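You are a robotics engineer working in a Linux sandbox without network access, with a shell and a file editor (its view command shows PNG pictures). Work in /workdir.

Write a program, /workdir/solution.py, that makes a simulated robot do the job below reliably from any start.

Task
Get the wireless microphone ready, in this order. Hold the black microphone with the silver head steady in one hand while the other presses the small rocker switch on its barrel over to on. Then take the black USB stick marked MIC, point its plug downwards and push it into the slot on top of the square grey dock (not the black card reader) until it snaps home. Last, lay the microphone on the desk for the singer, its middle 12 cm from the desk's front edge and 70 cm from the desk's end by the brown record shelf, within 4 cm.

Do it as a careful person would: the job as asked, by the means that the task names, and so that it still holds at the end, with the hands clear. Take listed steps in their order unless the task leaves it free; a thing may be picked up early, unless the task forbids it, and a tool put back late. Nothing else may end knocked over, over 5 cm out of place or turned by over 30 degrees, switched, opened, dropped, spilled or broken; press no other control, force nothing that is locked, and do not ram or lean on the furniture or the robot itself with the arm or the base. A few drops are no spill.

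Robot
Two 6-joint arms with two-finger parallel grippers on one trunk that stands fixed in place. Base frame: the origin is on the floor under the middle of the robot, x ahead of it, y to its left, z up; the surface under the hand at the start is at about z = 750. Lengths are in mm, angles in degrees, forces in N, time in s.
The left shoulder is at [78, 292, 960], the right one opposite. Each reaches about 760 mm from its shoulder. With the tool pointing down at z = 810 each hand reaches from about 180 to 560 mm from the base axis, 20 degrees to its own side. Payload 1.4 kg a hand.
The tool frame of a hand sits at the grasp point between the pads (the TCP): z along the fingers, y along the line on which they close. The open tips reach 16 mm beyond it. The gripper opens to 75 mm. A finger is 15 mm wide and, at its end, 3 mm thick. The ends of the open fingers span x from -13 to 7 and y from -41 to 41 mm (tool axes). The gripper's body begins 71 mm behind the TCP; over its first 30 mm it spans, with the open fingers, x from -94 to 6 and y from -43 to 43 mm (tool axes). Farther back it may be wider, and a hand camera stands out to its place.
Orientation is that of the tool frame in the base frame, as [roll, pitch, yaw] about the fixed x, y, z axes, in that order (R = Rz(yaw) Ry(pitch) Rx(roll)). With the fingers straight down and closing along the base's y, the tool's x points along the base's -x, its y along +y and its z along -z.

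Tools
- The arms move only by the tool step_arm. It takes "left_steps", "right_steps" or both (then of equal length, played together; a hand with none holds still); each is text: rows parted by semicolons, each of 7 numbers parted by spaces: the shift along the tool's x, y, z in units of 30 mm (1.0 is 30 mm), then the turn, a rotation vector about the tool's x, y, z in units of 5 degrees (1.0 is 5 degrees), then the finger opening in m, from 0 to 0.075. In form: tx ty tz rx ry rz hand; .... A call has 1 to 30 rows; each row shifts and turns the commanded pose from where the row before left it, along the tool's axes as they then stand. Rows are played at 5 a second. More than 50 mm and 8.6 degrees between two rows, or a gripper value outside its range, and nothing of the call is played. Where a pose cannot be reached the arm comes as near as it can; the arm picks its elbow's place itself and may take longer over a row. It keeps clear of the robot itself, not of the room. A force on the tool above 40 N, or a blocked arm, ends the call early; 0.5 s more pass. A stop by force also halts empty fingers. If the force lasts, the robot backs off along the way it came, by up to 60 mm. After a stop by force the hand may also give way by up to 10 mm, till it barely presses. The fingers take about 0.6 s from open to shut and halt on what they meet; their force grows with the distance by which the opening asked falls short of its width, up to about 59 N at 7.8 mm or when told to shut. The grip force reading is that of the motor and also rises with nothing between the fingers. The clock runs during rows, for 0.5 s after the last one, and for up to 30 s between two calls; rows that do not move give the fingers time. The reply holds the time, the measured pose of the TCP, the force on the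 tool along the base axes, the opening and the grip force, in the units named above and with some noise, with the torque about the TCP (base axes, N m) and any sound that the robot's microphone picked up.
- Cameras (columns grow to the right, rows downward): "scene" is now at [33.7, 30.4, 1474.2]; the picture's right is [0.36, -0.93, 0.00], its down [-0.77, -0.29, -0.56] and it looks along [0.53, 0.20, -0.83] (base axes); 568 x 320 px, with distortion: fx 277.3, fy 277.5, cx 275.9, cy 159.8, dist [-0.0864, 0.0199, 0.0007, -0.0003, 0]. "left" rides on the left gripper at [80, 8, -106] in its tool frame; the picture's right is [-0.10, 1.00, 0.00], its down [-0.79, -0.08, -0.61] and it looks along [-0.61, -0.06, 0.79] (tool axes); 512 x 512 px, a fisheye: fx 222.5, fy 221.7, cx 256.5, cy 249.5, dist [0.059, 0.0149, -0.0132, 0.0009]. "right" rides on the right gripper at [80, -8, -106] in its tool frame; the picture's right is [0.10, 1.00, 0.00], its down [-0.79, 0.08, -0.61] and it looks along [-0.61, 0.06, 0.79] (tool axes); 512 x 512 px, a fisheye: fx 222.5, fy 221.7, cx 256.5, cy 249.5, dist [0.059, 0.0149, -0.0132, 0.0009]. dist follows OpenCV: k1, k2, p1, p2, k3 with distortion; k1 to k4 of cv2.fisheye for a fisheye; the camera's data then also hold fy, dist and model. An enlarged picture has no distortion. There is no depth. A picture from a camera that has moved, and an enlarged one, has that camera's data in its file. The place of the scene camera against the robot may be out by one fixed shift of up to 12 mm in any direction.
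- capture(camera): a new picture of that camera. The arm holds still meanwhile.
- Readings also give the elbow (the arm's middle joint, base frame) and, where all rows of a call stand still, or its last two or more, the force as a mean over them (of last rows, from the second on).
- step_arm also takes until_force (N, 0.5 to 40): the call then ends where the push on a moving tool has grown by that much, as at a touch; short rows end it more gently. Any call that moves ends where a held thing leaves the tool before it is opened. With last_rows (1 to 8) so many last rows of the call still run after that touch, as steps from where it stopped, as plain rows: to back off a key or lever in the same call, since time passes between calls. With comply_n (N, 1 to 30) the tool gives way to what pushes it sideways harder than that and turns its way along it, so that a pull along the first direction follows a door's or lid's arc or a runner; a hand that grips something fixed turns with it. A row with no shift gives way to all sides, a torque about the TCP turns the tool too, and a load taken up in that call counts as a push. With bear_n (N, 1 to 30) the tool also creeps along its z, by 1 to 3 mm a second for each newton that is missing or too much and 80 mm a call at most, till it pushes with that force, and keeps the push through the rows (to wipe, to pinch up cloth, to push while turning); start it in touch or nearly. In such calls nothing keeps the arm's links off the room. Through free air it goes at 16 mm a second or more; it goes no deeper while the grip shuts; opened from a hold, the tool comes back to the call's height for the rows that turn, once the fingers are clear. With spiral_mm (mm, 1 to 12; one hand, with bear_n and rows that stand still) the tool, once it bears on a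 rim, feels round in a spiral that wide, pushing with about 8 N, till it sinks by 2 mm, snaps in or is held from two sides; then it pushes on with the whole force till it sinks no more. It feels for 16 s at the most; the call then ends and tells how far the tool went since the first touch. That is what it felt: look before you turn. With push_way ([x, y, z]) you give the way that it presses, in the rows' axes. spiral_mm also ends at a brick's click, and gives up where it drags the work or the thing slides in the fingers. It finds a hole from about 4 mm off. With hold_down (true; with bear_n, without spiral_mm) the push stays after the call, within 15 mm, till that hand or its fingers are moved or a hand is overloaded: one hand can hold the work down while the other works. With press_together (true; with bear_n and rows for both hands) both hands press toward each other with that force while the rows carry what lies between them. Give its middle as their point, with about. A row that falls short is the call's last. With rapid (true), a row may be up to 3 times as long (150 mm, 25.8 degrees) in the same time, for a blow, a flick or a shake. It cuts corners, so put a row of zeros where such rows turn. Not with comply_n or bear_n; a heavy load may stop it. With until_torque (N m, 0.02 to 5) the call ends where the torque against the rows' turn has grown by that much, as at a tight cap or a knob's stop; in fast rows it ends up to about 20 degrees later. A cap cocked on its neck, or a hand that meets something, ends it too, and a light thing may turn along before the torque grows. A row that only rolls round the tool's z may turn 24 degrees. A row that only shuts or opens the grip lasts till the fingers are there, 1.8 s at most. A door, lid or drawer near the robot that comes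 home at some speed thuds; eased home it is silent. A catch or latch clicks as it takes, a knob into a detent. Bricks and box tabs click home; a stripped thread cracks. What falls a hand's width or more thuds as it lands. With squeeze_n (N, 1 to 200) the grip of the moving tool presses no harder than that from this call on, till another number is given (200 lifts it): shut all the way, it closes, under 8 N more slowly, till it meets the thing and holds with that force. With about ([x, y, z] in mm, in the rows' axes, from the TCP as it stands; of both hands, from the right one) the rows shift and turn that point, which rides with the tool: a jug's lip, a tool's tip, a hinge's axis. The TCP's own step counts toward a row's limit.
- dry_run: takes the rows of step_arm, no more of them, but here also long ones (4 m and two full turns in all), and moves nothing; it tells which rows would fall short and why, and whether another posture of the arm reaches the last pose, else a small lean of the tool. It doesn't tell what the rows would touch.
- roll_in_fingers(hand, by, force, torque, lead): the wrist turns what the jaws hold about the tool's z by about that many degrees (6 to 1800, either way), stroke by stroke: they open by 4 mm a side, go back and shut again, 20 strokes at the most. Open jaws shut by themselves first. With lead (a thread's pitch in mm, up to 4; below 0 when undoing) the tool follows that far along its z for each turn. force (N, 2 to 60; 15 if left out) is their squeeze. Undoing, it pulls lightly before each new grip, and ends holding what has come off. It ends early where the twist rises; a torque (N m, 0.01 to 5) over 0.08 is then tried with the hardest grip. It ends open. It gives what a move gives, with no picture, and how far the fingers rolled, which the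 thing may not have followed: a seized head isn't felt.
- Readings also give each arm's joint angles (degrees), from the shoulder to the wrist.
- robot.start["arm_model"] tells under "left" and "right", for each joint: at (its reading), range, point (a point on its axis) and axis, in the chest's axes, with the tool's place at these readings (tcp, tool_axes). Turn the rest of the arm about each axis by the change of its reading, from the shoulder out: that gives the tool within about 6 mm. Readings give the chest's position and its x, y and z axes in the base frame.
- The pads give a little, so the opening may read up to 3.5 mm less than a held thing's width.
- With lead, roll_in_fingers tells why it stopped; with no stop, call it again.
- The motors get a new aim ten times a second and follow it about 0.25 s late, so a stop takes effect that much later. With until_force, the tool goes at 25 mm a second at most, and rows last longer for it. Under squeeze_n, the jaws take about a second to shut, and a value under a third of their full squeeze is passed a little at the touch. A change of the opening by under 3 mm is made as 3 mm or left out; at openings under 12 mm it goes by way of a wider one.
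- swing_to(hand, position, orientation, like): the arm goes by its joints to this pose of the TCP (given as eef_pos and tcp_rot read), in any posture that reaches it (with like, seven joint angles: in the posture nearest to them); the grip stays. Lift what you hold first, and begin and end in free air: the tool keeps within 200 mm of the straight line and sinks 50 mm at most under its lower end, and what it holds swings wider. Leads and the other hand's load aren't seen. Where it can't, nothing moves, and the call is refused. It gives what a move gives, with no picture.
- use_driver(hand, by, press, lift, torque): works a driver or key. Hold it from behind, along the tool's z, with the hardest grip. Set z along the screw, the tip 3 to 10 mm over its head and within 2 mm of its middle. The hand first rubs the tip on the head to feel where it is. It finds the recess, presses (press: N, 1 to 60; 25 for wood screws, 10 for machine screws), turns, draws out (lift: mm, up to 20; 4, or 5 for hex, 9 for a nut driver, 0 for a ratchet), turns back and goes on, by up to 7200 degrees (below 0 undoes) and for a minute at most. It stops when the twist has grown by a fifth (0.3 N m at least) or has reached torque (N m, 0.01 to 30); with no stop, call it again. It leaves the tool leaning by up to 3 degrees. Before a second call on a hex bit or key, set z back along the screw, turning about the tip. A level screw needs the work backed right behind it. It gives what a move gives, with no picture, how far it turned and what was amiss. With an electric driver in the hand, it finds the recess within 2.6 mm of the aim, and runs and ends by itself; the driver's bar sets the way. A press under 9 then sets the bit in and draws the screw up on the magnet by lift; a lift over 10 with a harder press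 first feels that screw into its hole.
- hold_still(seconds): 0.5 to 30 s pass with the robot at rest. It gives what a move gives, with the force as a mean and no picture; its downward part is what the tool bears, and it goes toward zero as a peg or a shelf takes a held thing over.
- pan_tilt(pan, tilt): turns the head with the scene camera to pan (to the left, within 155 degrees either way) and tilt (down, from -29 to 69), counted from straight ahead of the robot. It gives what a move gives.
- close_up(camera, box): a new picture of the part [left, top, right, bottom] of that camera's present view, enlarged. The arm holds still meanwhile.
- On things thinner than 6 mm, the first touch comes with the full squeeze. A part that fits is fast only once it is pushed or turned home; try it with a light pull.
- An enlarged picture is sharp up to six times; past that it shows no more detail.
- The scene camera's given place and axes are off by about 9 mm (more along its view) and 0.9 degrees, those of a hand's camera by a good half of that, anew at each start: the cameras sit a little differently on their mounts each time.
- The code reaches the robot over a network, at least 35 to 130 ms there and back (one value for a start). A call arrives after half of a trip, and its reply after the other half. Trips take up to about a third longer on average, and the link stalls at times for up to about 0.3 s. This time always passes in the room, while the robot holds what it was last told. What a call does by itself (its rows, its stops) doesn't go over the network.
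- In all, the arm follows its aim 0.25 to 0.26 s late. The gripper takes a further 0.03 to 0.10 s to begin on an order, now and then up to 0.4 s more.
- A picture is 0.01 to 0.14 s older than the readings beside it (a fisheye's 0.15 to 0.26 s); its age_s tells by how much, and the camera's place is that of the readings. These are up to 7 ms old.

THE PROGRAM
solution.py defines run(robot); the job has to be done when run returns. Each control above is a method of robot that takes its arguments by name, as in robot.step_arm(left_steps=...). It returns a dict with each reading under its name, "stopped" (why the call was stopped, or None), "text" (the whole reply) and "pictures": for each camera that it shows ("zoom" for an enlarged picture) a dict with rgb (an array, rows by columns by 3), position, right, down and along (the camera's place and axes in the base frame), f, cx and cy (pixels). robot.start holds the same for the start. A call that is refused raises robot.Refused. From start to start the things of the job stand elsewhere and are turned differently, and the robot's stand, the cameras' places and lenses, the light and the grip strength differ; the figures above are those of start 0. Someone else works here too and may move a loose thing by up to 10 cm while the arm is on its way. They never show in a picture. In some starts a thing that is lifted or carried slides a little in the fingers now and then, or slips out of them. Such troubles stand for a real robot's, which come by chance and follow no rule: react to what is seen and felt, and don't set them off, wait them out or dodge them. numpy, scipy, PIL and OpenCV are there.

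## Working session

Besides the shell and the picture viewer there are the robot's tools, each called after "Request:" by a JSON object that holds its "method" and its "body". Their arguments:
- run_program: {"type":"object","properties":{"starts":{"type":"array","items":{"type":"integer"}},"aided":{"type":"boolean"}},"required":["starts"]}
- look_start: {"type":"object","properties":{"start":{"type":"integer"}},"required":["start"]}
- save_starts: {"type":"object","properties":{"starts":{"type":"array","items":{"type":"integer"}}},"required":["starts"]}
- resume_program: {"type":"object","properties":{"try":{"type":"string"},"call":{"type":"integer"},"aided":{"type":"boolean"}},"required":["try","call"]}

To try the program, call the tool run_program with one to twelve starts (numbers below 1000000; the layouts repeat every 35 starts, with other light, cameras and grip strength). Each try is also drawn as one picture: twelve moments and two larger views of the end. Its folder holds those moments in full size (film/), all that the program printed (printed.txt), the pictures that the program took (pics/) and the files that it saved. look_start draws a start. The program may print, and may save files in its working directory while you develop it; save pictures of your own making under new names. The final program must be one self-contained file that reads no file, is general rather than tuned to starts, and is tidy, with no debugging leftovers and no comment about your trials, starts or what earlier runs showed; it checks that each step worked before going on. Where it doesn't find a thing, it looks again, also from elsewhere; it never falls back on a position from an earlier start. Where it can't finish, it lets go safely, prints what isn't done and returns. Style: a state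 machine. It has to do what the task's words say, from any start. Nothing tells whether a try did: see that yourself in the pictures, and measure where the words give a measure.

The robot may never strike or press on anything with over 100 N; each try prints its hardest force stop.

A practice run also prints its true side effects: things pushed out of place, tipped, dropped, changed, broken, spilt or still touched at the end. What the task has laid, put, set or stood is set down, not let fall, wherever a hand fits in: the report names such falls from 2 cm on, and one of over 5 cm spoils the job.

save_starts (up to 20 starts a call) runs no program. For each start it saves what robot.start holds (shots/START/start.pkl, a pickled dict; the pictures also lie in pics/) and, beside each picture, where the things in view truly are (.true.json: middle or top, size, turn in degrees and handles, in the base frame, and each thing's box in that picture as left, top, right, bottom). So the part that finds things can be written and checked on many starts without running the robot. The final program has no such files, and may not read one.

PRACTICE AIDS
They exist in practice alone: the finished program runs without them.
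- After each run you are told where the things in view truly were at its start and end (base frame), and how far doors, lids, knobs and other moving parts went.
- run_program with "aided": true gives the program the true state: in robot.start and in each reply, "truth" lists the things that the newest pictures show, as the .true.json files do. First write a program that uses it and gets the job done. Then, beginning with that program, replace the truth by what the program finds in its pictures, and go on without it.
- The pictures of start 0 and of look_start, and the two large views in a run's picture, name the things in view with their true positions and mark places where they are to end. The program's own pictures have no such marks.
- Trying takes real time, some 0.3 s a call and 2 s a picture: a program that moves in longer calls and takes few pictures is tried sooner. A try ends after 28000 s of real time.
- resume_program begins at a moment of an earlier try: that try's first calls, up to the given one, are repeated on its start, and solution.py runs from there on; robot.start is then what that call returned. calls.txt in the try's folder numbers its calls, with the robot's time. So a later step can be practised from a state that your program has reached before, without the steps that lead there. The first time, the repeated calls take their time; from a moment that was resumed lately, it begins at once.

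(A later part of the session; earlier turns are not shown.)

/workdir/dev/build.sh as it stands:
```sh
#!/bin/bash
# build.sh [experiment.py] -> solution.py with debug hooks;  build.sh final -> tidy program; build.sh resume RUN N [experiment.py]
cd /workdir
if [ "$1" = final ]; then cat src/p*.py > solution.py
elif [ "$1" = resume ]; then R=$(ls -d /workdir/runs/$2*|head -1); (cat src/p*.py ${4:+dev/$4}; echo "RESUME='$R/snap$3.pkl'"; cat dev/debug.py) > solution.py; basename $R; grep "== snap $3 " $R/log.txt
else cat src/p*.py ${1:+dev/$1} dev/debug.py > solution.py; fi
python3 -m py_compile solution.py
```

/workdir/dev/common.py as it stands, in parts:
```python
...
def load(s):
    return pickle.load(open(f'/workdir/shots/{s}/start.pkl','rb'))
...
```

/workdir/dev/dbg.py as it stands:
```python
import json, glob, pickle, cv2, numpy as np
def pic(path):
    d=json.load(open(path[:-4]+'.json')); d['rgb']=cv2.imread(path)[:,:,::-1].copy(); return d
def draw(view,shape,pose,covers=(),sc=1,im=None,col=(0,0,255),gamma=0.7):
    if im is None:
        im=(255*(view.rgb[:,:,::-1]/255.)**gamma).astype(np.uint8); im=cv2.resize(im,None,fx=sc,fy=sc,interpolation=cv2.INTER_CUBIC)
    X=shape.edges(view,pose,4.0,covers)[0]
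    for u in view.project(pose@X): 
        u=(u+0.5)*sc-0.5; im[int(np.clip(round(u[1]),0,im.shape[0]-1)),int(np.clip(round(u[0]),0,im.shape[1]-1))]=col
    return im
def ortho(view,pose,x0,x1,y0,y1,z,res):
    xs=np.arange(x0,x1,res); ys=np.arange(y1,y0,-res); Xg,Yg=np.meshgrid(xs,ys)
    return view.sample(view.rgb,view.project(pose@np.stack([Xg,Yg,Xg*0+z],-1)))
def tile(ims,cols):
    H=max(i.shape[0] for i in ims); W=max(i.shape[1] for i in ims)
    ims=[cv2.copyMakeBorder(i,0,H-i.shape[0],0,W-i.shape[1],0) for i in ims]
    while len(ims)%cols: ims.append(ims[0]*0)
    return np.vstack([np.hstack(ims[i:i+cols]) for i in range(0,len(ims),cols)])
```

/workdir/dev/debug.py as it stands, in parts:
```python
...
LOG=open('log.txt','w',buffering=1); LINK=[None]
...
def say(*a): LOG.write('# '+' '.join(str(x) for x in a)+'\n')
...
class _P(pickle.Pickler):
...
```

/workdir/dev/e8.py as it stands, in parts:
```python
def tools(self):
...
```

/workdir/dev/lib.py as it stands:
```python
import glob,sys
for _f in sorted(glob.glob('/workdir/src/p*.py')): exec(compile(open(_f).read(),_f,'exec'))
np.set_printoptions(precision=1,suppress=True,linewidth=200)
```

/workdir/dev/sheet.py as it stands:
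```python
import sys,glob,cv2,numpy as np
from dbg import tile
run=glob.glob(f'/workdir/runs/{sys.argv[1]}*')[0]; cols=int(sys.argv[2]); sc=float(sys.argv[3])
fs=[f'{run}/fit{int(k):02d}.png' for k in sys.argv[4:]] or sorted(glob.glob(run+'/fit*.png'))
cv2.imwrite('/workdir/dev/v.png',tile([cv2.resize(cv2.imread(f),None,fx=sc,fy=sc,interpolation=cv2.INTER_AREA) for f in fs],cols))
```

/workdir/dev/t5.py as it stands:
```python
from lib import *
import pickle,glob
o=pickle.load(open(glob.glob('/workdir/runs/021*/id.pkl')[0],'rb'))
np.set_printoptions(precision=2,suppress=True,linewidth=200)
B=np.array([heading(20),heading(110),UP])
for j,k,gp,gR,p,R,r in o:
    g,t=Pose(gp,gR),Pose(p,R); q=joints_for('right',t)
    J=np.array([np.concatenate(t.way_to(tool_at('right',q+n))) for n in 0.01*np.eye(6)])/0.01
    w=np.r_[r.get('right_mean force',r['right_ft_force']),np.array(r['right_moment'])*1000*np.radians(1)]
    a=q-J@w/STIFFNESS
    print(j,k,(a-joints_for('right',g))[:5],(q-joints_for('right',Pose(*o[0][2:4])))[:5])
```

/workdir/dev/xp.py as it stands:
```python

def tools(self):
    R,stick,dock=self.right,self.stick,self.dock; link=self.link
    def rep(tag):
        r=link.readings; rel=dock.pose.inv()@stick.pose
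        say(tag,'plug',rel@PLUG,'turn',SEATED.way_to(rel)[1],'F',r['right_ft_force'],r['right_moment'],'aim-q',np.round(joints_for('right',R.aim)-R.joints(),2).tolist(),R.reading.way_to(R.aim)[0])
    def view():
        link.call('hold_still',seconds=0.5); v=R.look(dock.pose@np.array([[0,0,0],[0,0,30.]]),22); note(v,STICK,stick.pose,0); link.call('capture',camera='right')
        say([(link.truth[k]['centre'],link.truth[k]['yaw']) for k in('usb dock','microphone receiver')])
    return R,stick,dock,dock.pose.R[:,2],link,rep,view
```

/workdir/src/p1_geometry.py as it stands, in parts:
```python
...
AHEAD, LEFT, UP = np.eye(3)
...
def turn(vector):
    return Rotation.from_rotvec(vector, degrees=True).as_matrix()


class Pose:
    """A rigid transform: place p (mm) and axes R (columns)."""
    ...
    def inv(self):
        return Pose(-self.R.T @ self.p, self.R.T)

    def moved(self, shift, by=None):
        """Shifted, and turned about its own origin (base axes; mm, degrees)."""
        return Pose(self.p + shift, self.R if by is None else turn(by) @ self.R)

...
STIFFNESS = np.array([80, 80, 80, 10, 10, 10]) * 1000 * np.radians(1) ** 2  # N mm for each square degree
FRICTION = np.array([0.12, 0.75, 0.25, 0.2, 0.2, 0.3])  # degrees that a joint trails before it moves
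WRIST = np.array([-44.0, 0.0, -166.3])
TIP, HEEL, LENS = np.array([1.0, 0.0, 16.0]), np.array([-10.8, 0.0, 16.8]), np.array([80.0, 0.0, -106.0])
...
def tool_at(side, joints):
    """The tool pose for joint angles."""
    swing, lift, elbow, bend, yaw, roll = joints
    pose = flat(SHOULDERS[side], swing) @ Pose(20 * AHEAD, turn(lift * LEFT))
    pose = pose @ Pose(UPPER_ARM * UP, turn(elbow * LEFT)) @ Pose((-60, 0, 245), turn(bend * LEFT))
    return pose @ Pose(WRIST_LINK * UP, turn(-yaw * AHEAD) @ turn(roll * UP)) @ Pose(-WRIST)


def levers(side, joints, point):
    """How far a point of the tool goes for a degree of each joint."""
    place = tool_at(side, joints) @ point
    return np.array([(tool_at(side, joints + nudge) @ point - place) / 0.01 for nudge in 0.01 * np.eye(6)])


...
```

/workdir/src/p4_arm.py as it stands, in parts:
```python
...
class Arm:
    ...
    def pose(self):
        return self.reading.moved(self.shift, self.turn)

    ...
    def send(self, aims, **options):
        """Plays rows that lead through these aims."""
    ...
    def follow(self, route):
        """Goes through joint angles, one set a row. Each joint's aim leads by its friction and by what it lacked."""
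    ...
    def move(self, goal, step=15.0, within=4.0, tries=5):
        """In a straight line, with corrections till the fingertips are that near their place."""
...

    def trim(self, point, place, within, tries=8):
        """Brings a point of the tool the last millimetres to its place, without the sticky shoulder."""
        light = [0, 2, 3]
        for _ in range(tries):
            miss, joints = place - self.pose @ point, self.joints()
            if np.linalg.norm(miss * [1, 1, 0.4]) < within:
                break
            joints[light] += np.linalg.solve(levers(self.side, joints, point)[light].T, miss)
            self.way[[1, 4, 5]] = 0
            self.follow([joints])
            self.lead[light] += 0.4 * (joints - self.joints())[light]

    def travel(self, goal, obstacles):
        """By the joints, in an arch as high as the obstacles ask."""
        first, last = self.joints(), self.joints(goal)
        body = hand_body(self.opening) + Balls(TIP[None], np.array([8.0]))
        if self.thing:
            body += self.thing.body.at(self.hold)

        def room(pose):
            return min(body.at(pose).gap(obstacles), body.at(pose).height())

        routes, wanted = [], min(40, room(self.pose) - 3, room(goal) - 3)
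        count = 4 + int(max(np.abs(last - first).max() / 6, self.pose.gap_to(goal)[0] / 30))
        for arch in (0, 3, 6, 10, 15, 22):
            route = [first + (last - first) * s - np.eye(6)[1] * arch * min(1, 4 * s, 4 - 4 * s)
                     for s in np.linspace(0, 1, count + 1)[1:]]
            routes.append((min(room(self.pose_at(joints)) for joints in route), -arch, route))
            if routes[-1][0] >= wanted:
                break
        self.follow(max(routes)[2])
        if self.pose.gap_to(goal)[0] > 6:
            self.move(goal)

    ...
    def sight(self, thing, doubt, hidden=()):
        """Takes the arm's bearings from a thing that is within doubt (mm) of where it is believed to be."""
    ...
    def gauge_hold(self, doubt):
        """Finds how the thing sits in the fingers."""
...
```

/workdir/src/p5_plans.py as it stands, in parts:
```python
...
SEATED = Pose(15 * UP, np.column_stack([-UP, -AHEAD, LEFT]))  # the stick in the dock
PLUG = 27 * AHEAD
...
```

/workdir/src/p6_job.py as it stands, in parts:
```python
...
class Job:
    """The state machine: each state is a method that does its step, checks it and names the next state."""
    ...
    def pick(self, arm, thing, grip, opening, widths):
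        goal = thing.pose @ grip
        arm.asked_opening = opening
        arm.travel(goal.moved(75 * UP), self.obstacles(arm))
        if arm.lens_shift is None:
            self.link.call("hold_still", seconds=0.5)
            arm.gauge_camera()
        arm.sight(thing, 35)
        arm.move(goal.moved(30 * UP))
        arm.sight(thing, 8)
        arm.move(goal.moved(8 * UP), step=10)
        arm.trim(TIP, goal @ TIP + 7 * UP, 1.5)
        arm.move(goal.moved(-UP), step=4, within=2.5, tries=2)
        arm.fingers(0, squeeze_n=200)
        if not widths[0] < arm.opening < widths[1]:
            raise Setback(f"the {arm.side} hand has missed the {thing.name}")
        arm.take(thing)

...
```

```bash
cd /workdir/dev; python3 t5.py
```

```text
0 0 [-0.02  0.12 -0.59 -1.13  0.2 ] [-0.08  0.29 -0.32  0.42  0.07]
0 1 [-0.03 -0.   -0.49 -1.21  0.35] [-0.08  0.29 -0.32  0.42  0.07]
0 2 [-0.05 -0.19 -0.84 -3.83  0.01] [-0.05  0.33 -0.4   0.47  0.12]
0 3 [ 0.01 -0.27 -0.82 -3.91  0.2 ] [-0.04  0.35 -0.49  0.53  0.12]
0 4 [ 0.02 -0.48 -0.74 -4.95  0.33] [-0.07  0.3  -0.38  0.38  0.07]
0 5 [-0.06 -0.6  -0.84 -5.79 -0.03] [-0.08  0.32 -0.48  0.46  0.07]
0 6 [ 0.07 -0.82 -0.86 -6.52  0.31] [-0.06  0.3  -0.49  0.39  0.12]
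0 7 [-0.01 -0.83 -0.72 -6.08  0.27] [-0.06  0.32 -0.55  0.42  0.12]
0 8 [ 0.06 -0.85 -0.61 -5.72  0.27] [-0.05  0.35 -0.64  0.49  0.11]
0 9 [ 0.06 -0.95 -0.96 -7.17  0.14] [-0.03  0.39 -0.93  0.44  0.09]
0 10 [ 0.02 -0.85 -0.8  -6.65  0.04] [-0.02  0.41 -1.02  0.5   0.08]
0 11 [-0.03 -0.87 -0.65 -6.36  0.04] [-0.05  0.44 -1.07  0.52  0.1 ]
0 12 [ 0.03 -1.   -0.73 -7.03  0.25] [-0.06  0.48 -1.15  0.57  0.04]
0 13 [-0.   -1.12 -0.67 -7.18  0.13] [-0.04  0.5  -1.2   0.61  0.03]
1 0 [-0.12  0.69  0.25  4.97 -0.1 ] [-0.09  0.39 -0.5   0.41  0.14]
1 1 [-0.16  0.63  0.24  4.66 -0.01] [-0.08  0.36 -0.46  0.39  0.14]
1 2 [-0.24  0.64  0.31  4.6  -0.05] [-0.08  0.34 -0.4   0.36  0.14]
1 3 [-0.07  0.79  0.64  6.34  0.28] [-0.    0.35 -0.38  0.42  0.09]
1 4 [0.01 0.56 0.17 3.46 0.43] [ 0.04  0.36 -0.37  0.41  0.07]
1 5 [-0.09  0.51  0.22  3.45  0.32] [ 0.03  0.34 -0.33  0.39  0.14]
1 6 [-0.07  0.45  0.09  2.87  0.32] [ 0.05  0.33 -0.34  0.4   0.12]
1 7 [-0.06  0.28 -0.06  2.25  0.46] [ 0.05  0.33 -0.36  0.42  0.12]
1 8 [-0.06  0.5   0.29  3.51  0.41] [ 0.1   0.33 -0.29  0.36  0.09]
1 9 [-0.04  0.36  0.26  3.15  0.44] [ 0.16  0.3  -0.24  0.34  0.05]
1 10 [-0.01  0.4   0.29  2.94  0.61] [ 0.18  0.29 -0.22  0.33  0.04]
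1 11 [0.01 0.68 0.63 4.43 0.46] [ 0.25  0.28 -0.21  0.33 -0.04]
1 12 [-0.04  0.47  0.45  3.68  0.49] [ 0.25  0.28 -0.21  0.33 -0.04]
1 13 [0.04 0.56 0.67 4.6  0.49] [ 0.31  0.27 -0.16  0.3  -0.08]
2 0 [0.03 0.67 0.84 5.26 0.05] [ 0.04  0.21 -0.04  0.23  0.06]
2 1 [-0.02  0.59  0.88  4.52 -0.06] [0.05 0.19 0.01 0.19 0.06]
2 2 [ 0.05  0.55  0.9   4.14 -0.24] [ 0.11  0.19  0.01  0.2  -0.08]
2 3 [-0.02 -0.08 -0.06 -1.25 -0.29] [ 0.05  0.2  -0.02  0.23 -0.05]
2 4 [ 0.01  0.3   0.67  2.22 -0.18] [ 0.04  0.18 -0.02  0.24 -0.04]
2 5 [ 0.01  0.17  0.5   1.17 -0.19] [ 0.08  0.18 -0.07  0.29 -0.06]
2 6 [ 0.07  0.09  0.52  1.05 -0.15] [ 0.08  0.18 -0.08  0.31 -0.06]
2 7 [ 0.11 -0.39 -0.56 -4.46  0.09] [ 0.08  0.21 -0.28  0.47 -0.06]
2 8 [ 0.03 -0.26 -0.43 -3.86 -0.14] [ 0.08  0.23 -0.36  0.53 -0.06]
2 9 [-0.11 -0.1   0.17 -1.17 -0.13] [ 0.03  0.18 -0.31  0.53  0.07]
2 10 [ 0.06 -0.28  0.23 -2.21  0.06] [ 0.05  0.1  -0.18  0.37  0.05]
2 11 [-0.02 -0.2   0.31 -2.25 -0.14] [-0.    0.1  -0.22  0.42  0.09]
2 12 [ 0.07 -0.39 -0.2  -3.59 -0.15] [ 0.07  0.18 -0.48  0.8  -0.05]
2 13 [ 0.2  -0.39 -0.39 -3.96  0.07] [ 0.1   0.14 -0.7   1.07 -0.07]
3 0 [ 0.01  0.7   0.39  4.46 -0.15] [ 0.07  0.18 -0.41  0.24  0.03]
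3 1 [-0.11  0.63  0.74  4.81 -0.43] [ 0.01  0.15 -0.35  0.19  0.06]
3 2 [-0.08  0.45  1.01  3.95 -0.09] [-0.01  0.08 -0.2   0.12  0.08]
3 3 [ 0.03  0.29  1.21  3.38 -0.07] [-0.01  0.06 -0.13  0.06  0.08]
3 4 [-0.07  0.17  1.32  3.7  -0.01] [-0.04  0.12 -0.24  0.23  0.03]
3 5 [-0.06 -0.59  0.13 -3.09 -0.17] [ 0.    0.15 -0.36  0.71 -0.01]
3 6 [ 0.03 -0.75  0.29 -3.28  0.15] [ 0.    0.15 -0.38  0.73 -0.01]
3 7 [ 0.03 -0.64  0.5  -2.88  0.07] [ 0.02  0.22 -0.5   0.78 -0.02]
3 8 [-0.06 -0.75  0.93 -3.07 -0.43] [ 0.03  0.14 -0.33  0.6  -0.03]
3 9 [ 0.05 -0.81 -0.47 -5.49 -0.24] [ 0.03  0.39 -1.41  1.62 -0.02]
3 10 [ 0.03 -0.8  -0.2  -5.19 -0.1 ] [ 0.03  0.42 -1.45  1.64 -0.02]
3 11 [ 0.11 -0.88 -0.05 -5.14  0.15] [ 0.04  0.45 -1.53  1.68 -0.03]
3 12 [ 0.16 -0.54  1.03 -0.89  0.2 ] [ 0.05  0.41 -1.44  1.63 -0.04]
3 13 [ 0.09 -0.62  1.28 -1.15 -0.12] [ 0.05  0.41 -1.43  1.61 -0.04]
3 14 [ 0.08 -1.41 -0.56 -7.51  0.08] [ 0.03  0.46 -2.17  2.81  0.  ]
3 15 [ 0.1  -1.41 -0.32 -7.12 -0.05] [ 0.03  0.49 -2.25  2.86 -0.  ]
4 0 [0.05 0.71 1.5  6.23 0.  ] [ 0.02  0.38  0.5  -0.09 -0.01]
4 1 [0.03 0.64 1.48 5.83 0.05] [ 0.03  0.36  0.54 -0.1  -0.01]
4 2 [-0.05  0.52  1.35  5.46 -0.34] [ 0.03  0.36  0.53 -0.08 -0.01]
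4 3 [0.07 0.56 1.45 5.49 0.03] [ 0.02  0.32  0.58 -0.11 -0.01]
4 4 [-0.01  0.49  1.34  5.04 -0.1 ] [ 0.02  0.32  0.57 -0.09 -0.01]
4 5 [ 0.06  0.53  1.32  4.95 -0.01] [ 0.02  0.31  0.55 -0.07 -0.01]
```

```bash
cd /workdir
python3 - <<'E'
p='/workdir/src/p4_arm.py'; s=open(p).read()
a=s.index("    def trim("); b=s.index("    def travel(")
s=s[:a]+'''    def relax(self):
        """Puts each joint's aim in the middle of its friction."""
        self.way[:] = 0
        self.follow([self.joints()])

    def nudge(self, point, shift):
        """Moves a point of the tool a little with the light joints. The aim is only shifted, as turns come in coarse
        steps; the shoulder's share of that is lost in its friction."""
        joints, light = self.joints(), [0, 2, 3]
        change = np.zeros(6)
        change[light] = np.linalg.solve(levers(self.side, joints, point)[light].T, shift)
        way = np.where(np.abs(change) > FRICTION / 8, np.sign(change), self.way)
        change += 0.8 * FRICTION * (way - self.way)
        change[1], self.way = -change[2] - change[3], way
        self.send([self.aim.moved(change @ levers(self.side, joints, WRIST))] * 2)

    def trim(self, point, place, within, tries=8):
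        """Brings a point of the tool the last millimetres to its place."""
        for _ in range(tries):
            miss = place - self.pose @ point
            if np.linalg.norm(miss * [1, 1, 0.4]) < within:
                break
            self.nudge(point, 0.8 * miss)

'''+s[b:]
open(p,'w').write(s)
p='/workdir/src/p6_job.py'; s=open(p).read()
s=s.replace("        arm.trim(TIP, goal @ TIP + 7 * UP, 1.5)","        arm.relax()\n        arm.trim(TIP, goal @ TIP + 7 * UP, 1.5)")
open(p,'w').write(s)
E
cat dev/xp.py > dev/e8.py; cat >> dev/e8.py <<'E'
def push(self):
    R,stick,dock,axis,link,rep,view=tools(self)
    R.relax()
    def at(): return dock.pose.inv()@(stick.pose@PLUG)
    for off in [(0,0),(0,1),(0,-1),(0,2),(0,-2),(0.7,0),(-0.7,0),(1.4,0),(-1.4,0)]:
        tr=[]
        for k in range(3):
            n=link.count; R.trim(R.hold@PLUG,dock.pose@(*off,2.5),0.25); b=at(); n=link.count-n
            R.sight(dock,3); R.gauge_hold(1); tr.append(f'{n} {b} {at()}')
            if np.linalg.norm(at()[:2]-off)<0.4: break
        say(off,' | '.join(tr)); tr=[]
        for z in (1.2,0,-1.2,-2.5,-3.5):
            m=dock.pose@(*off,z)-stick.pose@PLUG; m[2]=max(m[2],-1.5); R.nudge(R.hold@PLUG,m*[0.6,0.6,1]); tr.append(str(at()))
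        say('   ',' '.join(tr)); view()
        R.nudge(R.hold@PLUG,4*axis); R.relax()
Job.push=push
E
dev/build.sh resume 016 4 e8.py
```

```text
016_start0
== snap 4 push call 44 t 66.5
```

Request:
{"method": "resume_program", "body": {"try": "016_start0", "call": 44, "aided": true}}

```text
start 0: the program ran to its end; ended at 393 s after 357 calls; force stops 0; side effects: receiver is still touched; picture: runs/022_start0/film.png
truly, at the start (base frame, mm): wireless microphone middle [557.0, 137.0, 772.0], turned -135.0 degrees; microphone switch middle [552.0, 159.0, 787.0], turned to -10.0 degrees (shut -10.0, open 10.0); usb dock middle [638.0, -63.0, 766.0], turned 92.0 degrees; desk front top [173.0, -315.0, 750.0], turned -135.0 degrees; pitch wheel middle [417.0, -368.0, 790.0], turned to -0.0 degrees (shut -40.0, open 40.0); modulation wheel middle [396.0, -389.0, 790.0], turned to -0.0 degrees (shut 0.0, open 80.0); volume slider middle [374.0, -412.0, 813.0], slid to 22.0 (shut 0.0, open 44.0); octave down button middle [461.0, -409.0, 807.0], slid to -0.0 (shut 0.0, open 2.0); octave up button middle [440.0, -431.0, 807.0], slid to -0.0 (shut 0.0, open 2.0); first octave c key middle [358.0, -442.0, 799.0], turned to -0.0 degrees (shut 0.0, open 3.0); midi keyboard power switch middle [418.0, -454.0, 808.0], turned to 10.0 degrees (shut -10.0, open 10.0); first octave d key middle [341.0, -462.0, 799.0], turned to -0.0 degrees (shut 0.0, open 3.0); first octave c sharp key middle [373.0, -473.0, 804.0], turned to -0.0 degrees (shut 0.0, open 3.0); first octave e key middle [322.0, -480.0, 799.0], turned to -0.0 degrees (shut 0.0, open 3.0); first octave d sharp key middle [353.0, -494.0, 804.0], turned to -0.0 degrees (shut 0.0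, open 3.0); first octave f key middle [307.0, -493.0, 799.0], turned to -0.0 degrees (shut 0.0, open 3.0)
truly, at the end (base frame, mm): wireless microphone middle [557.0, 137.0, 772.0], turned -135.0 degrees; usb dock middle [640.0, -66.0, 767.0], turned 89.0 degrees; desk front top [173.0, -315.0, 750.0], turned -135.0 degrees; microphone receiver middle [641.0, -69.0, 808.0], turned 91.0 degrees; reader cord middle [622.0, -37.0, 754.0]; card reader middle [658.0, 50.0, 763.0], turned -136.0 degrees; usb stick middle [580.0, -204.0, 754.0], turned -65.0 degrees; usb stick middle [620.0, -224.0, 754.0], turned -57.0 degrees; usb stick middle [617.0, -270.0, 754.0], turned -35.0 degrees; memory card middle [811.0, 25.0, 751.0], turned -125.0 degrees; usb stick middle [597.0, -316.0, 754.0], turned -73.0 degrees; memory card middle [852.0, 51.0, 751.0], turned -150.0 degrees; tape eject key middle [854.0, -212.0, 792.0], slid to -0.0 (shut 0.0, open 2.0); tape stop key middle [874.0, -192.0, 792.0], slid to -0.0 (shut 0.0, open 2.0); tape forward key middle [894.0, -173.0, 792.0], slid to -0.0 (shut 0.0, open 2.0); tape play key middle [914.0, -153.0, 792.0], slid to -0.0 (shut 0.0, open 2.0)
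truly, parts that move: microphone switch turns from -10 (shut) to 10 (open) degrees: -10 at the start, -10 to -10 on the way, -10 at the end; pitch wheel turns from -40 (shut) to 40 (open) degrees: -0 at the start, -0 to -0 on the way, -0 at the end; modulation wheel turns from 0 (shut) to 80 (open) degrees: -0 at the start, -0 to -0 on the way, -0 at the end; volume slider slides from 0 (shut) to 44 (open) mm: 22 at the start, 22 to 22 on the way, 22 at the end; octave down button slides from 0 (shut) to 2 (open) mm: -0 at the start, -0 to -0 on the way, -0 at the end; octave up button slides from 0 (shut) to 2 (open) mm: -0 at the start, -0 to -0 on the way, -0 at the end; first octave c key turns from 0 (shut) to 3 (open) degrees: -0 at the start, -0 to -0 on the way, -0 at the end; midi keyboard power switch turns from -10 (shut) to 10 (open) degrees: 10 at the start, 10 to 10 on the way, 10 at the end
```

```bash
cd /workdir; grep -E "^#|\['" runs/022_start0/log.txt | cut -c1-200; cd dev; python3 - <<'E'
import pickle,subprocess
F=pickle.load(open('/workdir/runs/022_start0/fits.pkl','rb'))
subprocess.run(['python3','sheet.py','022','5','0.5']+[str(i) for i,f in enumerate(F) if f['score']==0])
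E
```

```text
# (0, 0) 8 [-0.3 -0.4  3.1] [-1.3 -0.7  2.4] | 1 [-0.2  0.   2.1] [-1.4 -0.6  2.4] | 6 [-0.   0.2  2.6] [-0.4  0.2  2.5]
#     [0.2 0.5 1.7] [-0.6 -0.7 -0.1] [ 0.4 -0.4 -0.1] [ 0.5 -0.9 -0. ] [ 0.7 -2.1 -0.2]
# [([639.0, -63.0, 766.0], 91.0), ([641.0, -63.0, 807.0], 92.0)]
# (0, 1) 8 [0.2 0.9 3.1] [1.  0.5 2.9] | 8 [0.5 2.1 1.5] [0.5 2.6 1.8] | 8 [0.7 1.6 1.9] [1.2 1.5 2.1]
#     [0.3 0.  2.8] [0.1 0.6 1.9] [0.3 0.5 0.5] [-0.  -0.6  0.2] [ 1.5 -0.5  0.4]
# [([639.0, -64.0, 766.0], 91.0), ([639.0, -63.0, 807.0], 92.0)]
# (0, -1) 8 [-0.1 -1.8  2.9] [ 2.4 -1.2  3.1] | 8 [ 0.4 -1.2  3.2] [ 0.4 -1.   3.1]
#     [ 0.5 -0.1  1.7] [ 0.2 -1.3 -0. ] [ 0.3 -2.3 -0. ] [ 1.1 -2.4  0.1] [ 0.5 -3.3  0. ]
# [([639.0, -64.0, 766.0], 90.0), ([642.0, -64.0, 807.0], 92.0)]
# (0, 2) 8 [-0.   2.8  1.2] [-1.7  2.6  1. ] | 8 [-0.3  1.9  3.4] [-0.8  2.1  3.5] | 8 [-0.9  1.2  3.4] [0.4 1.7 3.5]
#     [0.3 2.  2.2] [-0.3  2.2  0.4] [0.4 0.5 0.8] [1.3 0.9 0.3] [0.8 0.4 0. ]
# [([640.0, -64.0, 766.0], 90.0), ([639.0, -65.0, 808.0], 92.0)]
# (0, -2) 8 [ 0.5 -2.1  2.4] [ 1.1 -1.4  2.6] | 8 [ 0.9 -2.5  3.5] [ 1.2 -2.4  3. ] | 4 [-0.1 -2.1  2.4] [ 0.4 -1.7  2.2]
#     [-0.4 -0.8  0.2] [-0.3 -0.8 -0.2] [ 0.3 -2.7 -0.1] [ 0.8 -4.  -0. ] [ 0.7 -4.1  0.2]
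# [([640.0, -64.0, 766.0], 90.0), ([644.0, -64.0, 807.0], 92.0)]
# (0.7, 0) 3 [0.8 0.1 2.3] [-0.6 -0.3  2.1] | 5 [ 0.6 -0.   2.8] [-0.  -0.5  3.5] | 8 [ 1.  -0.5  2.8] [ 1.1 -0.8  3. ]
#     [ 1.3 -0.5  2.8] [1.  0.6 0.7] [ 0.6 -1.5  0.2] [ 1.6 -1.3  0.1] [ 2. -2.  0.]
# [([640.0, -64.0, 766.0], 90.0), ([642.0, -64.0, 807.0], 92.0)]
# (-0.7, 0) 8 [ 0.  -0.2  3.6] [1.5 0.3 3.7] | 8 [-0.2 -1.1  3.7] [ 1.5 -0.4  4.1] | 8 [-1.1  0.4  1.5] [-1.4  0.1  1.3]
#     [-0.7  0.4  1.1] [-0.2 -0.2  1.7] [-0.8 -1.3  1.4] [-0.6 -0.7 -0. ] [ 0.1 -1.6  0.1]
# [([640.0, -65.0, 766.0], 89.0), ([642.0, -67.0, 807.0], 92.0)]
# (1.4, 0) 2 [1.3 0.  2.4] [-0.7 -0.5  2.7] | 7 [1.5 0.1 2.5] [ 1.6 -0.   2.5]
#     [ 1.8 -1.1  3.2] [ 1.2 -0.6  1.9] [ 2.4 -0.8  0.7] [ 2.3 -1.4  0.4] [ 2.1 -2.4  0.2]
# [([641.0, -65.0, 766.0], 89.0), ([642.0, -64.0, 807.0], 92.0)]
# (-1.4, 0) 8 [-1.7  0.3  3.1] [0.8 1.2 2.7] | 8 [-1.4 -0.7  3.3] [-1.3 -1.   3.5] | 2 [-1.2 -0.   2.5] [-1.6 -0.2  2.9]
#     [-1.5  0.4  1.2] [-0.9 -0.4  1. ] [-1.  -0.7  0.5] [-0.7 -1.7  0.5] [-0.8 -1.6  0.5]
# [([640.0, -65.0, 766.0], 89.0), ([642.0, -68.0, 807.0], 91.0)]
```

View /workdir/dev/v.png

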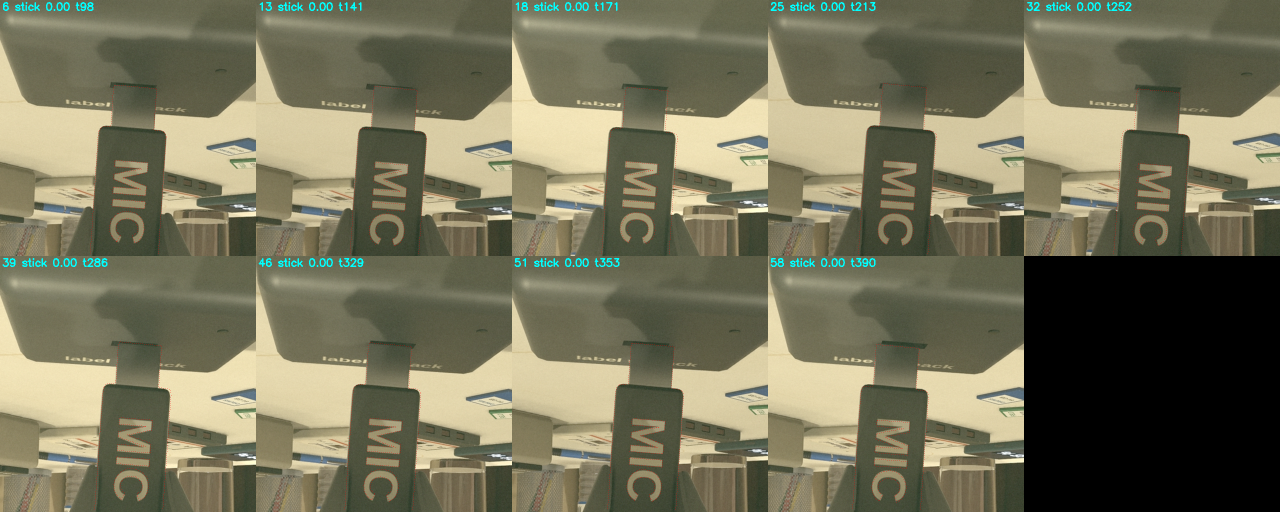

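```bash
cd /workdir
cat dev/xp.py > dev/e8.py; cat >> dev/e8.py <<'E'
def push(self):
    R,stick,dock,axis,link,rep,view=tools(self)
    s=np.array([-1,-1,0.]); P=R.hold@PLUG
    def tool(off,tilt):
        Rm=turn(np.cross(UP,s*[15,10,0])*tilt)@SEATED.R
        return dock.pose@Pose(np.array(off)*(s+UP)-Rm@PLUG,Rm)@R.hold.inv()
    def at(): return dock.pose.inv()@(stick.pose@PLUG)*(s+UP)
    def press(poses,f0,f1):
        aims=[]
        for p,f in zip(poses,np.linspace(f0,f1,len(poses)+1)[1:]):
            q=R.joints(p); per=levers('right',q,P)@(-axis)/STIFFNESS
            aims.append(tool_at('right',q+per*f+FRICTION*np.sign(per)*[0,1,0.5,0.5,0,0]))
        R.send(aims+aims[-1:])
    for trial in range(6):
        R.move(tool((-2,-1.3,7),1),step=5,within=3); R.relax(); tr=[]
        for k in range(3):
            R.sight(dock,4); R.gauge_hold(1); tr.append(at())
            if np.linalg.norm(at()[:2]-(-2,-1.3))<1 and at()[2]<6: break
            R.trim(R.hold@PLUG,dock.pose@((s+UP)*(-2,-1.3,4)),0.7,4)
        say('trial',trial,*tr); tr=[]
        for x,y,z in ((-2,-1.3,2),(-2,-1.3,0.3),(-0.8,-0.5,-1),(0.5,0.3,-2),(1.8,1.1,-3),(3,2,-4)):
            m=dock.pose.R@((np.array([x,y,z])-at())*(s+UP)); m[2]=max(m[2],-1.8); R.nudge(R.hold@PLUG,m*[0.7,0.7,1]); tr.append(str(at()))
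        say('   ',' '.join(tr)); view()
        if trial>=4 and at()[2]<-1.5: break
        R.move(R.pose.moved(-9*stick.pose.R[:,0]),step=3,within=4)
    x,y,z=at(); f0=0
    try:
        for t in (0.66,0.33,0):
            press([tool((x+0.5,y+0.5,z),t+d) for d in(0.22,0.11,0)],f0,1.5); f0=1.5; rep(('tilt',t)); z=at()[2]
        view()
        for f in (3,5,7):
            press([tool(at(),0)]*4,f0,f); f0=f; rep(f)
    except Setback as e: say(e); rep('stop')
    view()
    with open('snap9.pkl','wb') as fh: p=_P(fh); p.robot=link.robot; p.dump((self,'push')); LOG.write(f'== snap 9 call {link.count}\n')
Job.push=push
E
dev/build.sh resume 016 4 e8.py; cat > dev/views.py <<'E'
import pickle,subprocess,glob,sys
F=pickle.load(open(glob.glob(f'/workdir/runs/{sys.argv[1]}*/fits.pkl')[0],'rb'))
subprocess.run(['python3','/workdir/dev/sheet.py',*sys.argv[1:4]]+[str(i) for i,f in enumerate(F) if f['score']==0])
E
```

```text
016_start0
== snap 4 push call 44 t 66.5
```

Request:
{"method": "resume_program", "body": {"try": "016_start0", "call": 44, "aided": true}}

```text
start 0: the program ran to its end; ended at 224 s after 167 calls; force stops 0; side effects: receiver is still touched; picture: runs/023_start0/film.png
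truly, at the start (base frame, mm): wireless microphone middle [557.0, 137.0, 772.0], turned -135.0 degrees; microphone switch middle [552.0, 159.0, 787.0], turned to -10.0 degrees (shut -10.0, open 10.0); usb dock middle [638.0, -63.0, 766.0], turned 92.0 degrees; desk front top [173.0, -315.0, 750.0], turned -135.0 degrees; pitch wheel middle [417.0, -368.0, 790.0], turned to -0.0 degrees (shut -40.0, open 40.0); modulation wheel middle [396.0, -389.0, 790.0], turned to -0.0 degrees (shut 0.0, open 80.0); volume slider middle [374.0, -412.0, 813.0], slid to 22.0 (shut 0.0, open 44.0); octave down button middle [461.0, -409.0, 807.0], slid to -0.0 (shut 0.0, open 2.0); octave up button middle [440.0, -431.0, 807.0], slid to -0.0 (shut 0.0, open 2.0); first octave c key middle [358.0, -442.0, 799.0], turned to -0.0 degrees (shut 0.0, open 3.0); midi keyboard power switch middle [418.0, -454.0, 808.0], turned to 10.0 degrees (shut -10.0, open 10.0); first octave d key middle [341.0, -462.0, 799.0], turned to -0.0 degrees (shut 0.0, open 3.0); first octave c sharp key middle [373.0, -473.0, 804.0], turned to -0.0 degrees (shut 0.0, open 3.0); first octave e key middle [322.0, -480.0, 799.0], turned to -0.0 degrees (shut 0.0, open 3.0); first octave d sharp key middle [353.0, -494.0, 804.0], turned to -0.0 degrees (shut 0.0, open 3.0); first octave f key middle [307.0, -493.0, 799.0], turned to -0.0 degrees (shut 0.0, open 3.0)
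truly, at the end (base frame, mm): wireless microphone middle [557.0, 137.0, 772.0], turned -135.0 degrees; usb dock middle [648.0, -62.0, 766.0], turned 102.0 degrees; desk front top [173.0, -315.0, 750.0], turned -135.0 degrees; microphone receiver middle [641.0, -69.0, 807.0], turned 88.0 degrees; reader cord middle [625.0, -38.0, 754.0]; card reader middle [658.0, 50.0, 763.0], turned -136.0 degrees; usb stick middle [580.0, -204.0, 754.0], turned -65.0 degrees; usb stick middle [620.0, -224.0, 754.0], turned -57.0 degrees; usb stick middle [617.0, -270.0, 754.0], turned -35.0 degrees; memory card middle [811.0, 25.0, 751.0], turned -125.0 degrees; usb stick middle [597.0, -316.0, 754.0], turned -73.0 degrees; memory card middle [852.0, 51.0, 751.0], turned -150.0 degrees; tape eject key middle [854.0, -212.0, 792.0], slid to -0.0 (shut 0.0, open 2.0); tape stop key middle [874.0, -192.0, 792.0], slid to -0.0 (shut 0.0, open 2.0); tape forward key middle [894.0, -173.0, 792.0], slid to -0.0 (shut 0.0, open 2.0); tape play key middle [914.0, -153.0, 792.0], slid to -0.0 (shut 0.0, open 2.0)
truly, parts that move: microphone switch turns from -10 (shut) to 10 (open) degrees: -10 at the start, -10 to -10 on the way, -10 at the end; pitch wheel turns from -40 (shut) to 40 (open) degrees: -0 at the start, -0 to -0 on the way, -0 at the end; modulation wheel turns from 0 (shut) to 80 (open) degrees: -0 at the start, -0 to -0 on the way, -0 at the end; volume slider slides from 0 (shut) to 44 (open) mm: 22 at the start, 22 to 22 on the way, 22 at the end; octave down button slides from 0 (shut) to 2 (open) mm: -0 at the start, -0 to -0 on the way, -0 at the end; octave up button slides from 0 (shut) to 2 (open) mm: -0 at the start, -0 to -0 on the way, -0 at the end; first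 octave c key turns from 0 (shut) to 3 (open) degrees: -0 at the start, -0 to -0 on the way, -0 at the end; midi keyboard power switch turns from -10 (shut) to 10 (open) degrees: 10 at the start, 10 to 10 on the way, 10 at the end
```

```bash
cd /workdir; grep -E "^#|\['|^==|^!!" runs/023_start0/log.txt | cut -c1-200; python3 dev/views.py 023 4 0.5
```

```text
== snap 0 push call 44 t 66.5
# trial 0 [-2.1 -0.8  5.1]
#     [-2.1 -0.8  5.1] [-2.  -0.9  5.1] [-1.4 -1.4  2.7] [-0.7 -0.5 -0. ] [ 0.1  0.3 -2.7] [ 0.6  1.7 -3.2]
# [([641.0, -63.0, 766.0], 91.0), ([646.0, -70.0, 803.0], 90.0)]
# trial 1 [ 2.6 -0.7  6.7] [-1.  -1.1  3.2] [-2.3 -1.7  3.1]
#     [-1.8 -1.2  2.2] [-3.  -0.1  2.4] [-2.5  2.   2.2] [-1.5  2.1  2.4] [-0.1  1.4  2.7] [0.2 1.5 2.5]
# [([640.0, -64.0, 766.0], 90.0), ([647.0, -68.0, 808.0], 90.0)]
# trial 2 [-2.8 -1.3  8.4] [-2.3  1.2  3.5] [-1.7 -0.2  5.1]
#     [-3.1 -1.5  3.6] [-2.4 -1.   2.4] [-2.9  0.1  1.5] [-1.2  1.7  1.5] [-0.9  1.7  1.4] [-0.6  1.8  1.8]
# [([640.0, -64.0, 766.0], 89.0), ([644.0, -69.0, 808.0], 88.0)]
# trial 3 [-1.1 -0.4  7.6] [-1.5 -1.5  4.1]
#     [-1.6 -1.6  2.1] [-2.4  0.1  1.7] [-2.3  1.6  1.8] [-0.5  1.7  2.2] [-0.6  2.3  1.6] [0.3 2.5 2.2]
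# [([641.0, -64.0, 766.0], 89.0), ([642.0, -69.0, 808.0], 88.0)]
# trial 4 [-2.2 -0.4  9.4] [-1.9 -1.6  3.5]
#     [-2.3 -0.8  3. ] [-2.5 -1.   2.1] [-2.2  0.7  1.6] [-1.8  1.4  1.8] [-0.6  1.6  1.3] [-0.5  3.   1.7]
# [([641.0, -64.0, 766.0], 89.0), ([642.0, -68.0, 808.0], 88.0)]
# trial 5 [-1.7 -2.1  8.1] [-2.  -1.3  4.1]
#     [-1.8 -1.   2.5] [-2.8 -1.   1.7] [-2.4  2.   1.6] [-1.6  2.2  1.8] [-1.3  2.3  2. ] [-0.5  2.3  2.1]
# [([641.0, -64.0, 766.0], 89.0), ([642.0, -68.0, 808.0], 87.0)]
# ('tilt', 0.66) plug [-6.   5.6  0.1] turn [ 8.9 -9.3 -0.1] F [-1.6, -0.9, 1.8] [0.05, 0.04, 0.01] aim-q [0.22, 1.15, -0.26, 0.21, -0.4, -0.12] [ -2.5   0.1 -10.6]
# ('tilt', 0.33) plug [-3.8 -3.7 -1.9] turn [ 3.6 -4.7 -0.4] F [-1.4, -1.0, 3.0] [0.02, 0.05, 0.0] aim-q [0.14, 1.11, 0.94, 1.01, 0.43, -0.23] [-11.1  -2.1 -19.9]
# ('tilt', 0) plug [-3.8 -4.8 -3. ] turn [-0.2  0.1 -0.4] F [-0.8, 0.5, 3.5] [-0.04, 0.09, -0.07] aim-q [0.15, 1.28, 0.42, 1.91, 0.63, -0.08] [-11.8  -2.1 -20.7]
# [([648.0, -61.0, 766.0], 102.0), ([641.0, -69.0, 808.0], 88.0)]
# 3 plug [-4.7 -4.8 -4. ] turn [-0.1  0.3 -0.2] F [-2.1, -0.6, 5.0] [0.02, 0.04, 0.01] aim-q [-0.02, 2.0, 0.86, 3.2, 0.92, -0.01] [-19.5  -6.9 -33.7]
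# 5 plug [-5.7 -4.6 -5.2] turn [-0.1  0.4 -0.3] F [1.0, -0.6, 7.7] [0.02, 0.02, 0.01] aim-q [-0.07, 2.85, 1.5, 5.04, 1.53, -0.11] [-31.5 -11.4 -50. ]
# 7 plug [-5.3 -4.3 -5.9] turn [-0.3  0.3 -0.3] F [1.9, 1.3, 9.5] [0.02, -0.03, 0.0] aim-q [-0.19, 3.8, 1.92, 7.29, 1.97, -0.17] [-44.2 -17.5 -65.8]
# [([648.0, -62.0, 766.0], 102.0), ([641.0, -69.0, 807.0], 88.0)]
== snap 9 call 211
```

View /workdir/dev/v.png

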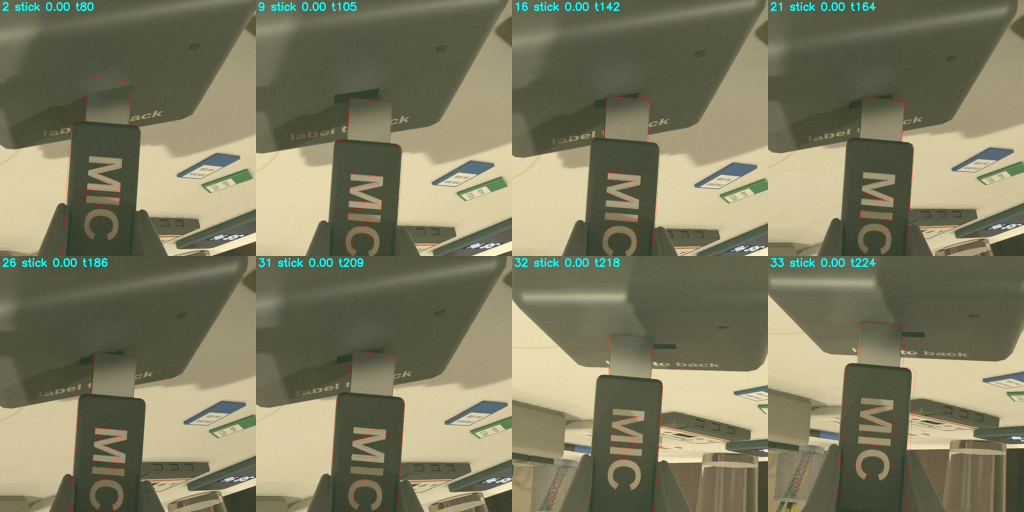

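```bash
cd /workdir
python3 - <<'E'
s=open('/workdir/dev/e8.py').read()
a=s.index("    for trial in range(6):")
s=s[:a]+'''    for trial in range(7):
        R.move(tool((-3,-3,9),1),step=5,within=3); R.sight(dock,6); R.gauge_hold(1); tr=[at()]
        press([tool((-3,-3,z),1) for z in (7,5,3,2)],0,0.2); tr.append(at())
        press([tool((-3,-3,2),1)]*2,0.2,1); tr.append(at())
        for k in range(3):
            press([tool((-3+3.3*(k+d),-3+2.7*(k+d),1-k),1) for d in (.25,.5,.75,1)],1,1); tr.append(at())
        say('trial',trial,*tr); view()
        if trial>=5 and at()[2]<-1.5: break
        R.move(R.pose.moved(-9*stick.pose.R[:,0]),step=3,within=4); R.sight(dock,10)
    x,y,z=at(); f0=1
    try:
        for t in (0.66,0.33,0):
            press([tool((x+0.5,y+0.5,z),t+d) for d in(0.22,0.11,0)],f0,1.5); f0=1.5; rep(('tilt',t)); z=at()[2]
        view()
        for f in (3,5,7):
            press([tool(at(),0)]*4,f0,f); f0=f; rep(f)
    except Setback as e: say(e); rep('stop')
    view()
    with open('snap9.pkl','wb') as fh: p=_P(fh); p.robot=link.robot; p.dump((self,'push')); LOG.write(f'== snap 9 call {link.count}\\n')
Job.push=push
'''
open('/workdir/dev/e8.py','w').write(s)
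E
dev/build.sh resume 016 4 e8.py
```

```text
016_start0
== snap 4 push call 44 t 66.5
```

Request:
{"method": "resume_program", "body": {"try": "016_start0", "call": 44, "aided": true}}

```text
start 0: the program ran to its end; ended at 184 s after 110 calls; force stops 0; side effects: receiver is still touched; picture: runs/024_start0/film.png
truly, at the start (base frame, mm): wireless microphone middle [557.0, 137.0, 772.0], turned -135.0 degrees; microphone switch middle [552.0, 159.0, 787.0], turned to -10.0 degrees (shut -10.0, open 10.0); usb dock middle [638.0, -63.0, 766.0], turned 92.0 degrees; desk front top [173.0, -315.0, 750.0], turned -135.0 degrees; pitch wheel middle [417.0, -368.0, 790.0], turned to -0.0 degrees (shut -40.0, open 40.0); modulation wheel middle [396.0, -389.0, 790.0], turned to -0.0 degrees (shut 0.0, open 80.0); volume slider middle [374.0, -412.0, 813.0], slid to 22.0 (shut 0.0, open 44.0); octave down button middle [461.0, -409.0, 807.0], slid to -0.0 (shut 0.0, open 2.0); octave up button middle [440.0, -431.0, 807.0], slid to -0.0 (shut 0.0, open 2.0); first octave c key middle [358.0, -442.0, 799.0], turned to -0.0 degrees (shut 0.0, open 3.0); midi keyboard power switch middle [418.0, -454.0, 808.0], turned to 10.0 degrees (shut -10.0, open 10.0); first octave d key middle [341.0, -462.0, 799.0], turned to -0.0 degrees (shut 0.0, open 3.0); first octave c sharp key middle [373.0, -473.0, 804.0], turned to -0.0 degrees (shut 0.0, open 3.0); first octave e key middle [322.0, -480.0, 799.0], turned to -0.0 degrees (shut 0.0, open 3.0); first octave d sharp key middle [353.0, -494.0, 804.0], turned to -0.0 degrees (shut 0.0, open 3.0); first octave f key middle [307.0, -493.0, 799.0], turned to -0.0 degrees (shut 0.0, open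 3.0)
truly, at the end (base frame, mm): wireless microphone middle [557.0, 137.0, 772.0], turned -135.0 degrees; usb dock middle [652.0, -66.0, 766.0], turned 89.0 degrees; desk front top [173.0, -315.0, 750.0], turned -135.0 degrees; microphone receiver middle [652.0, -67.0, 796.0], turned 90.0 degrees; reader cord middle [629.0, -37.0, 754.0]; card reader middle [658.0, 50.0, 763.0], turned -136.0 degrees; usb stick middle [580.0, -204.0, 754.0], turned -65.0 degrees; usb stick middle [620.0, -224.0, 754.0], turned -57.0 degrees; memory card middle [811.0, 25.0, 751.0], turned -125.0 degrees; usb stick middle [617.0, -270.0, 754.0], turned -35.0 degrees; memory card middle [852.0, 51.0, 751.0], turned -150.0 degrees; tape eject key middle [854.0, -212.0, 792.0], slid to -0.0 (shut 0.0, open 2.0); usb stick middle [597.0, -316.0, 754.0], turned -73.0 degrees; tape stop key middle [874.0, -192.0, 792.0], slid to -0.0 (shut 0.0, open 2.0); tape forward key middle [894.0, -173.0, 792.0], slid to -0.0 (shut 0.0, open 2.0); tape play key middle [914.0, -153.0, 792.0], slid to -0.0 (shut 0.0, open 2.0)
truly, parts that move: microphone switch turns from -10 (shut) to 10 (open) degrees: -10 at the start, -10 to -10 on the way, -10 at the end; pitch wheel turns from -40 (shut) to 40 (open) degrees: -0 at the start, -0 to -0 on the way, -0 at the end; modulation wheel turns from 0 (shut) to 80 (open) degrees: -0 at the start, -0 to -0 on the way, -0 at the end; volume slider slides from 0 (shut) to 44 (open) mm: 22 at the start, 22 to 22 on the way, 22 at the end; octave down button slides from 0 (shut) to 2 (open) mm: -0 at the start, -0 to -0 on the way, -0 at the end; octave up button slides from 0 (shut) to 2 (open) mm: -0 at the start, -0 to -0 on the way, -0 at the end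; first octave c key turns from 0 (shut) to 3 (open) degrees: -0 at the start, -0 to -0 on the way, -0 at the end; midi keyboard power switch turns from -10 (shut) to 10 (open) degrees: 10 at the start, 10 to 10 on the way, 10 at the end
```

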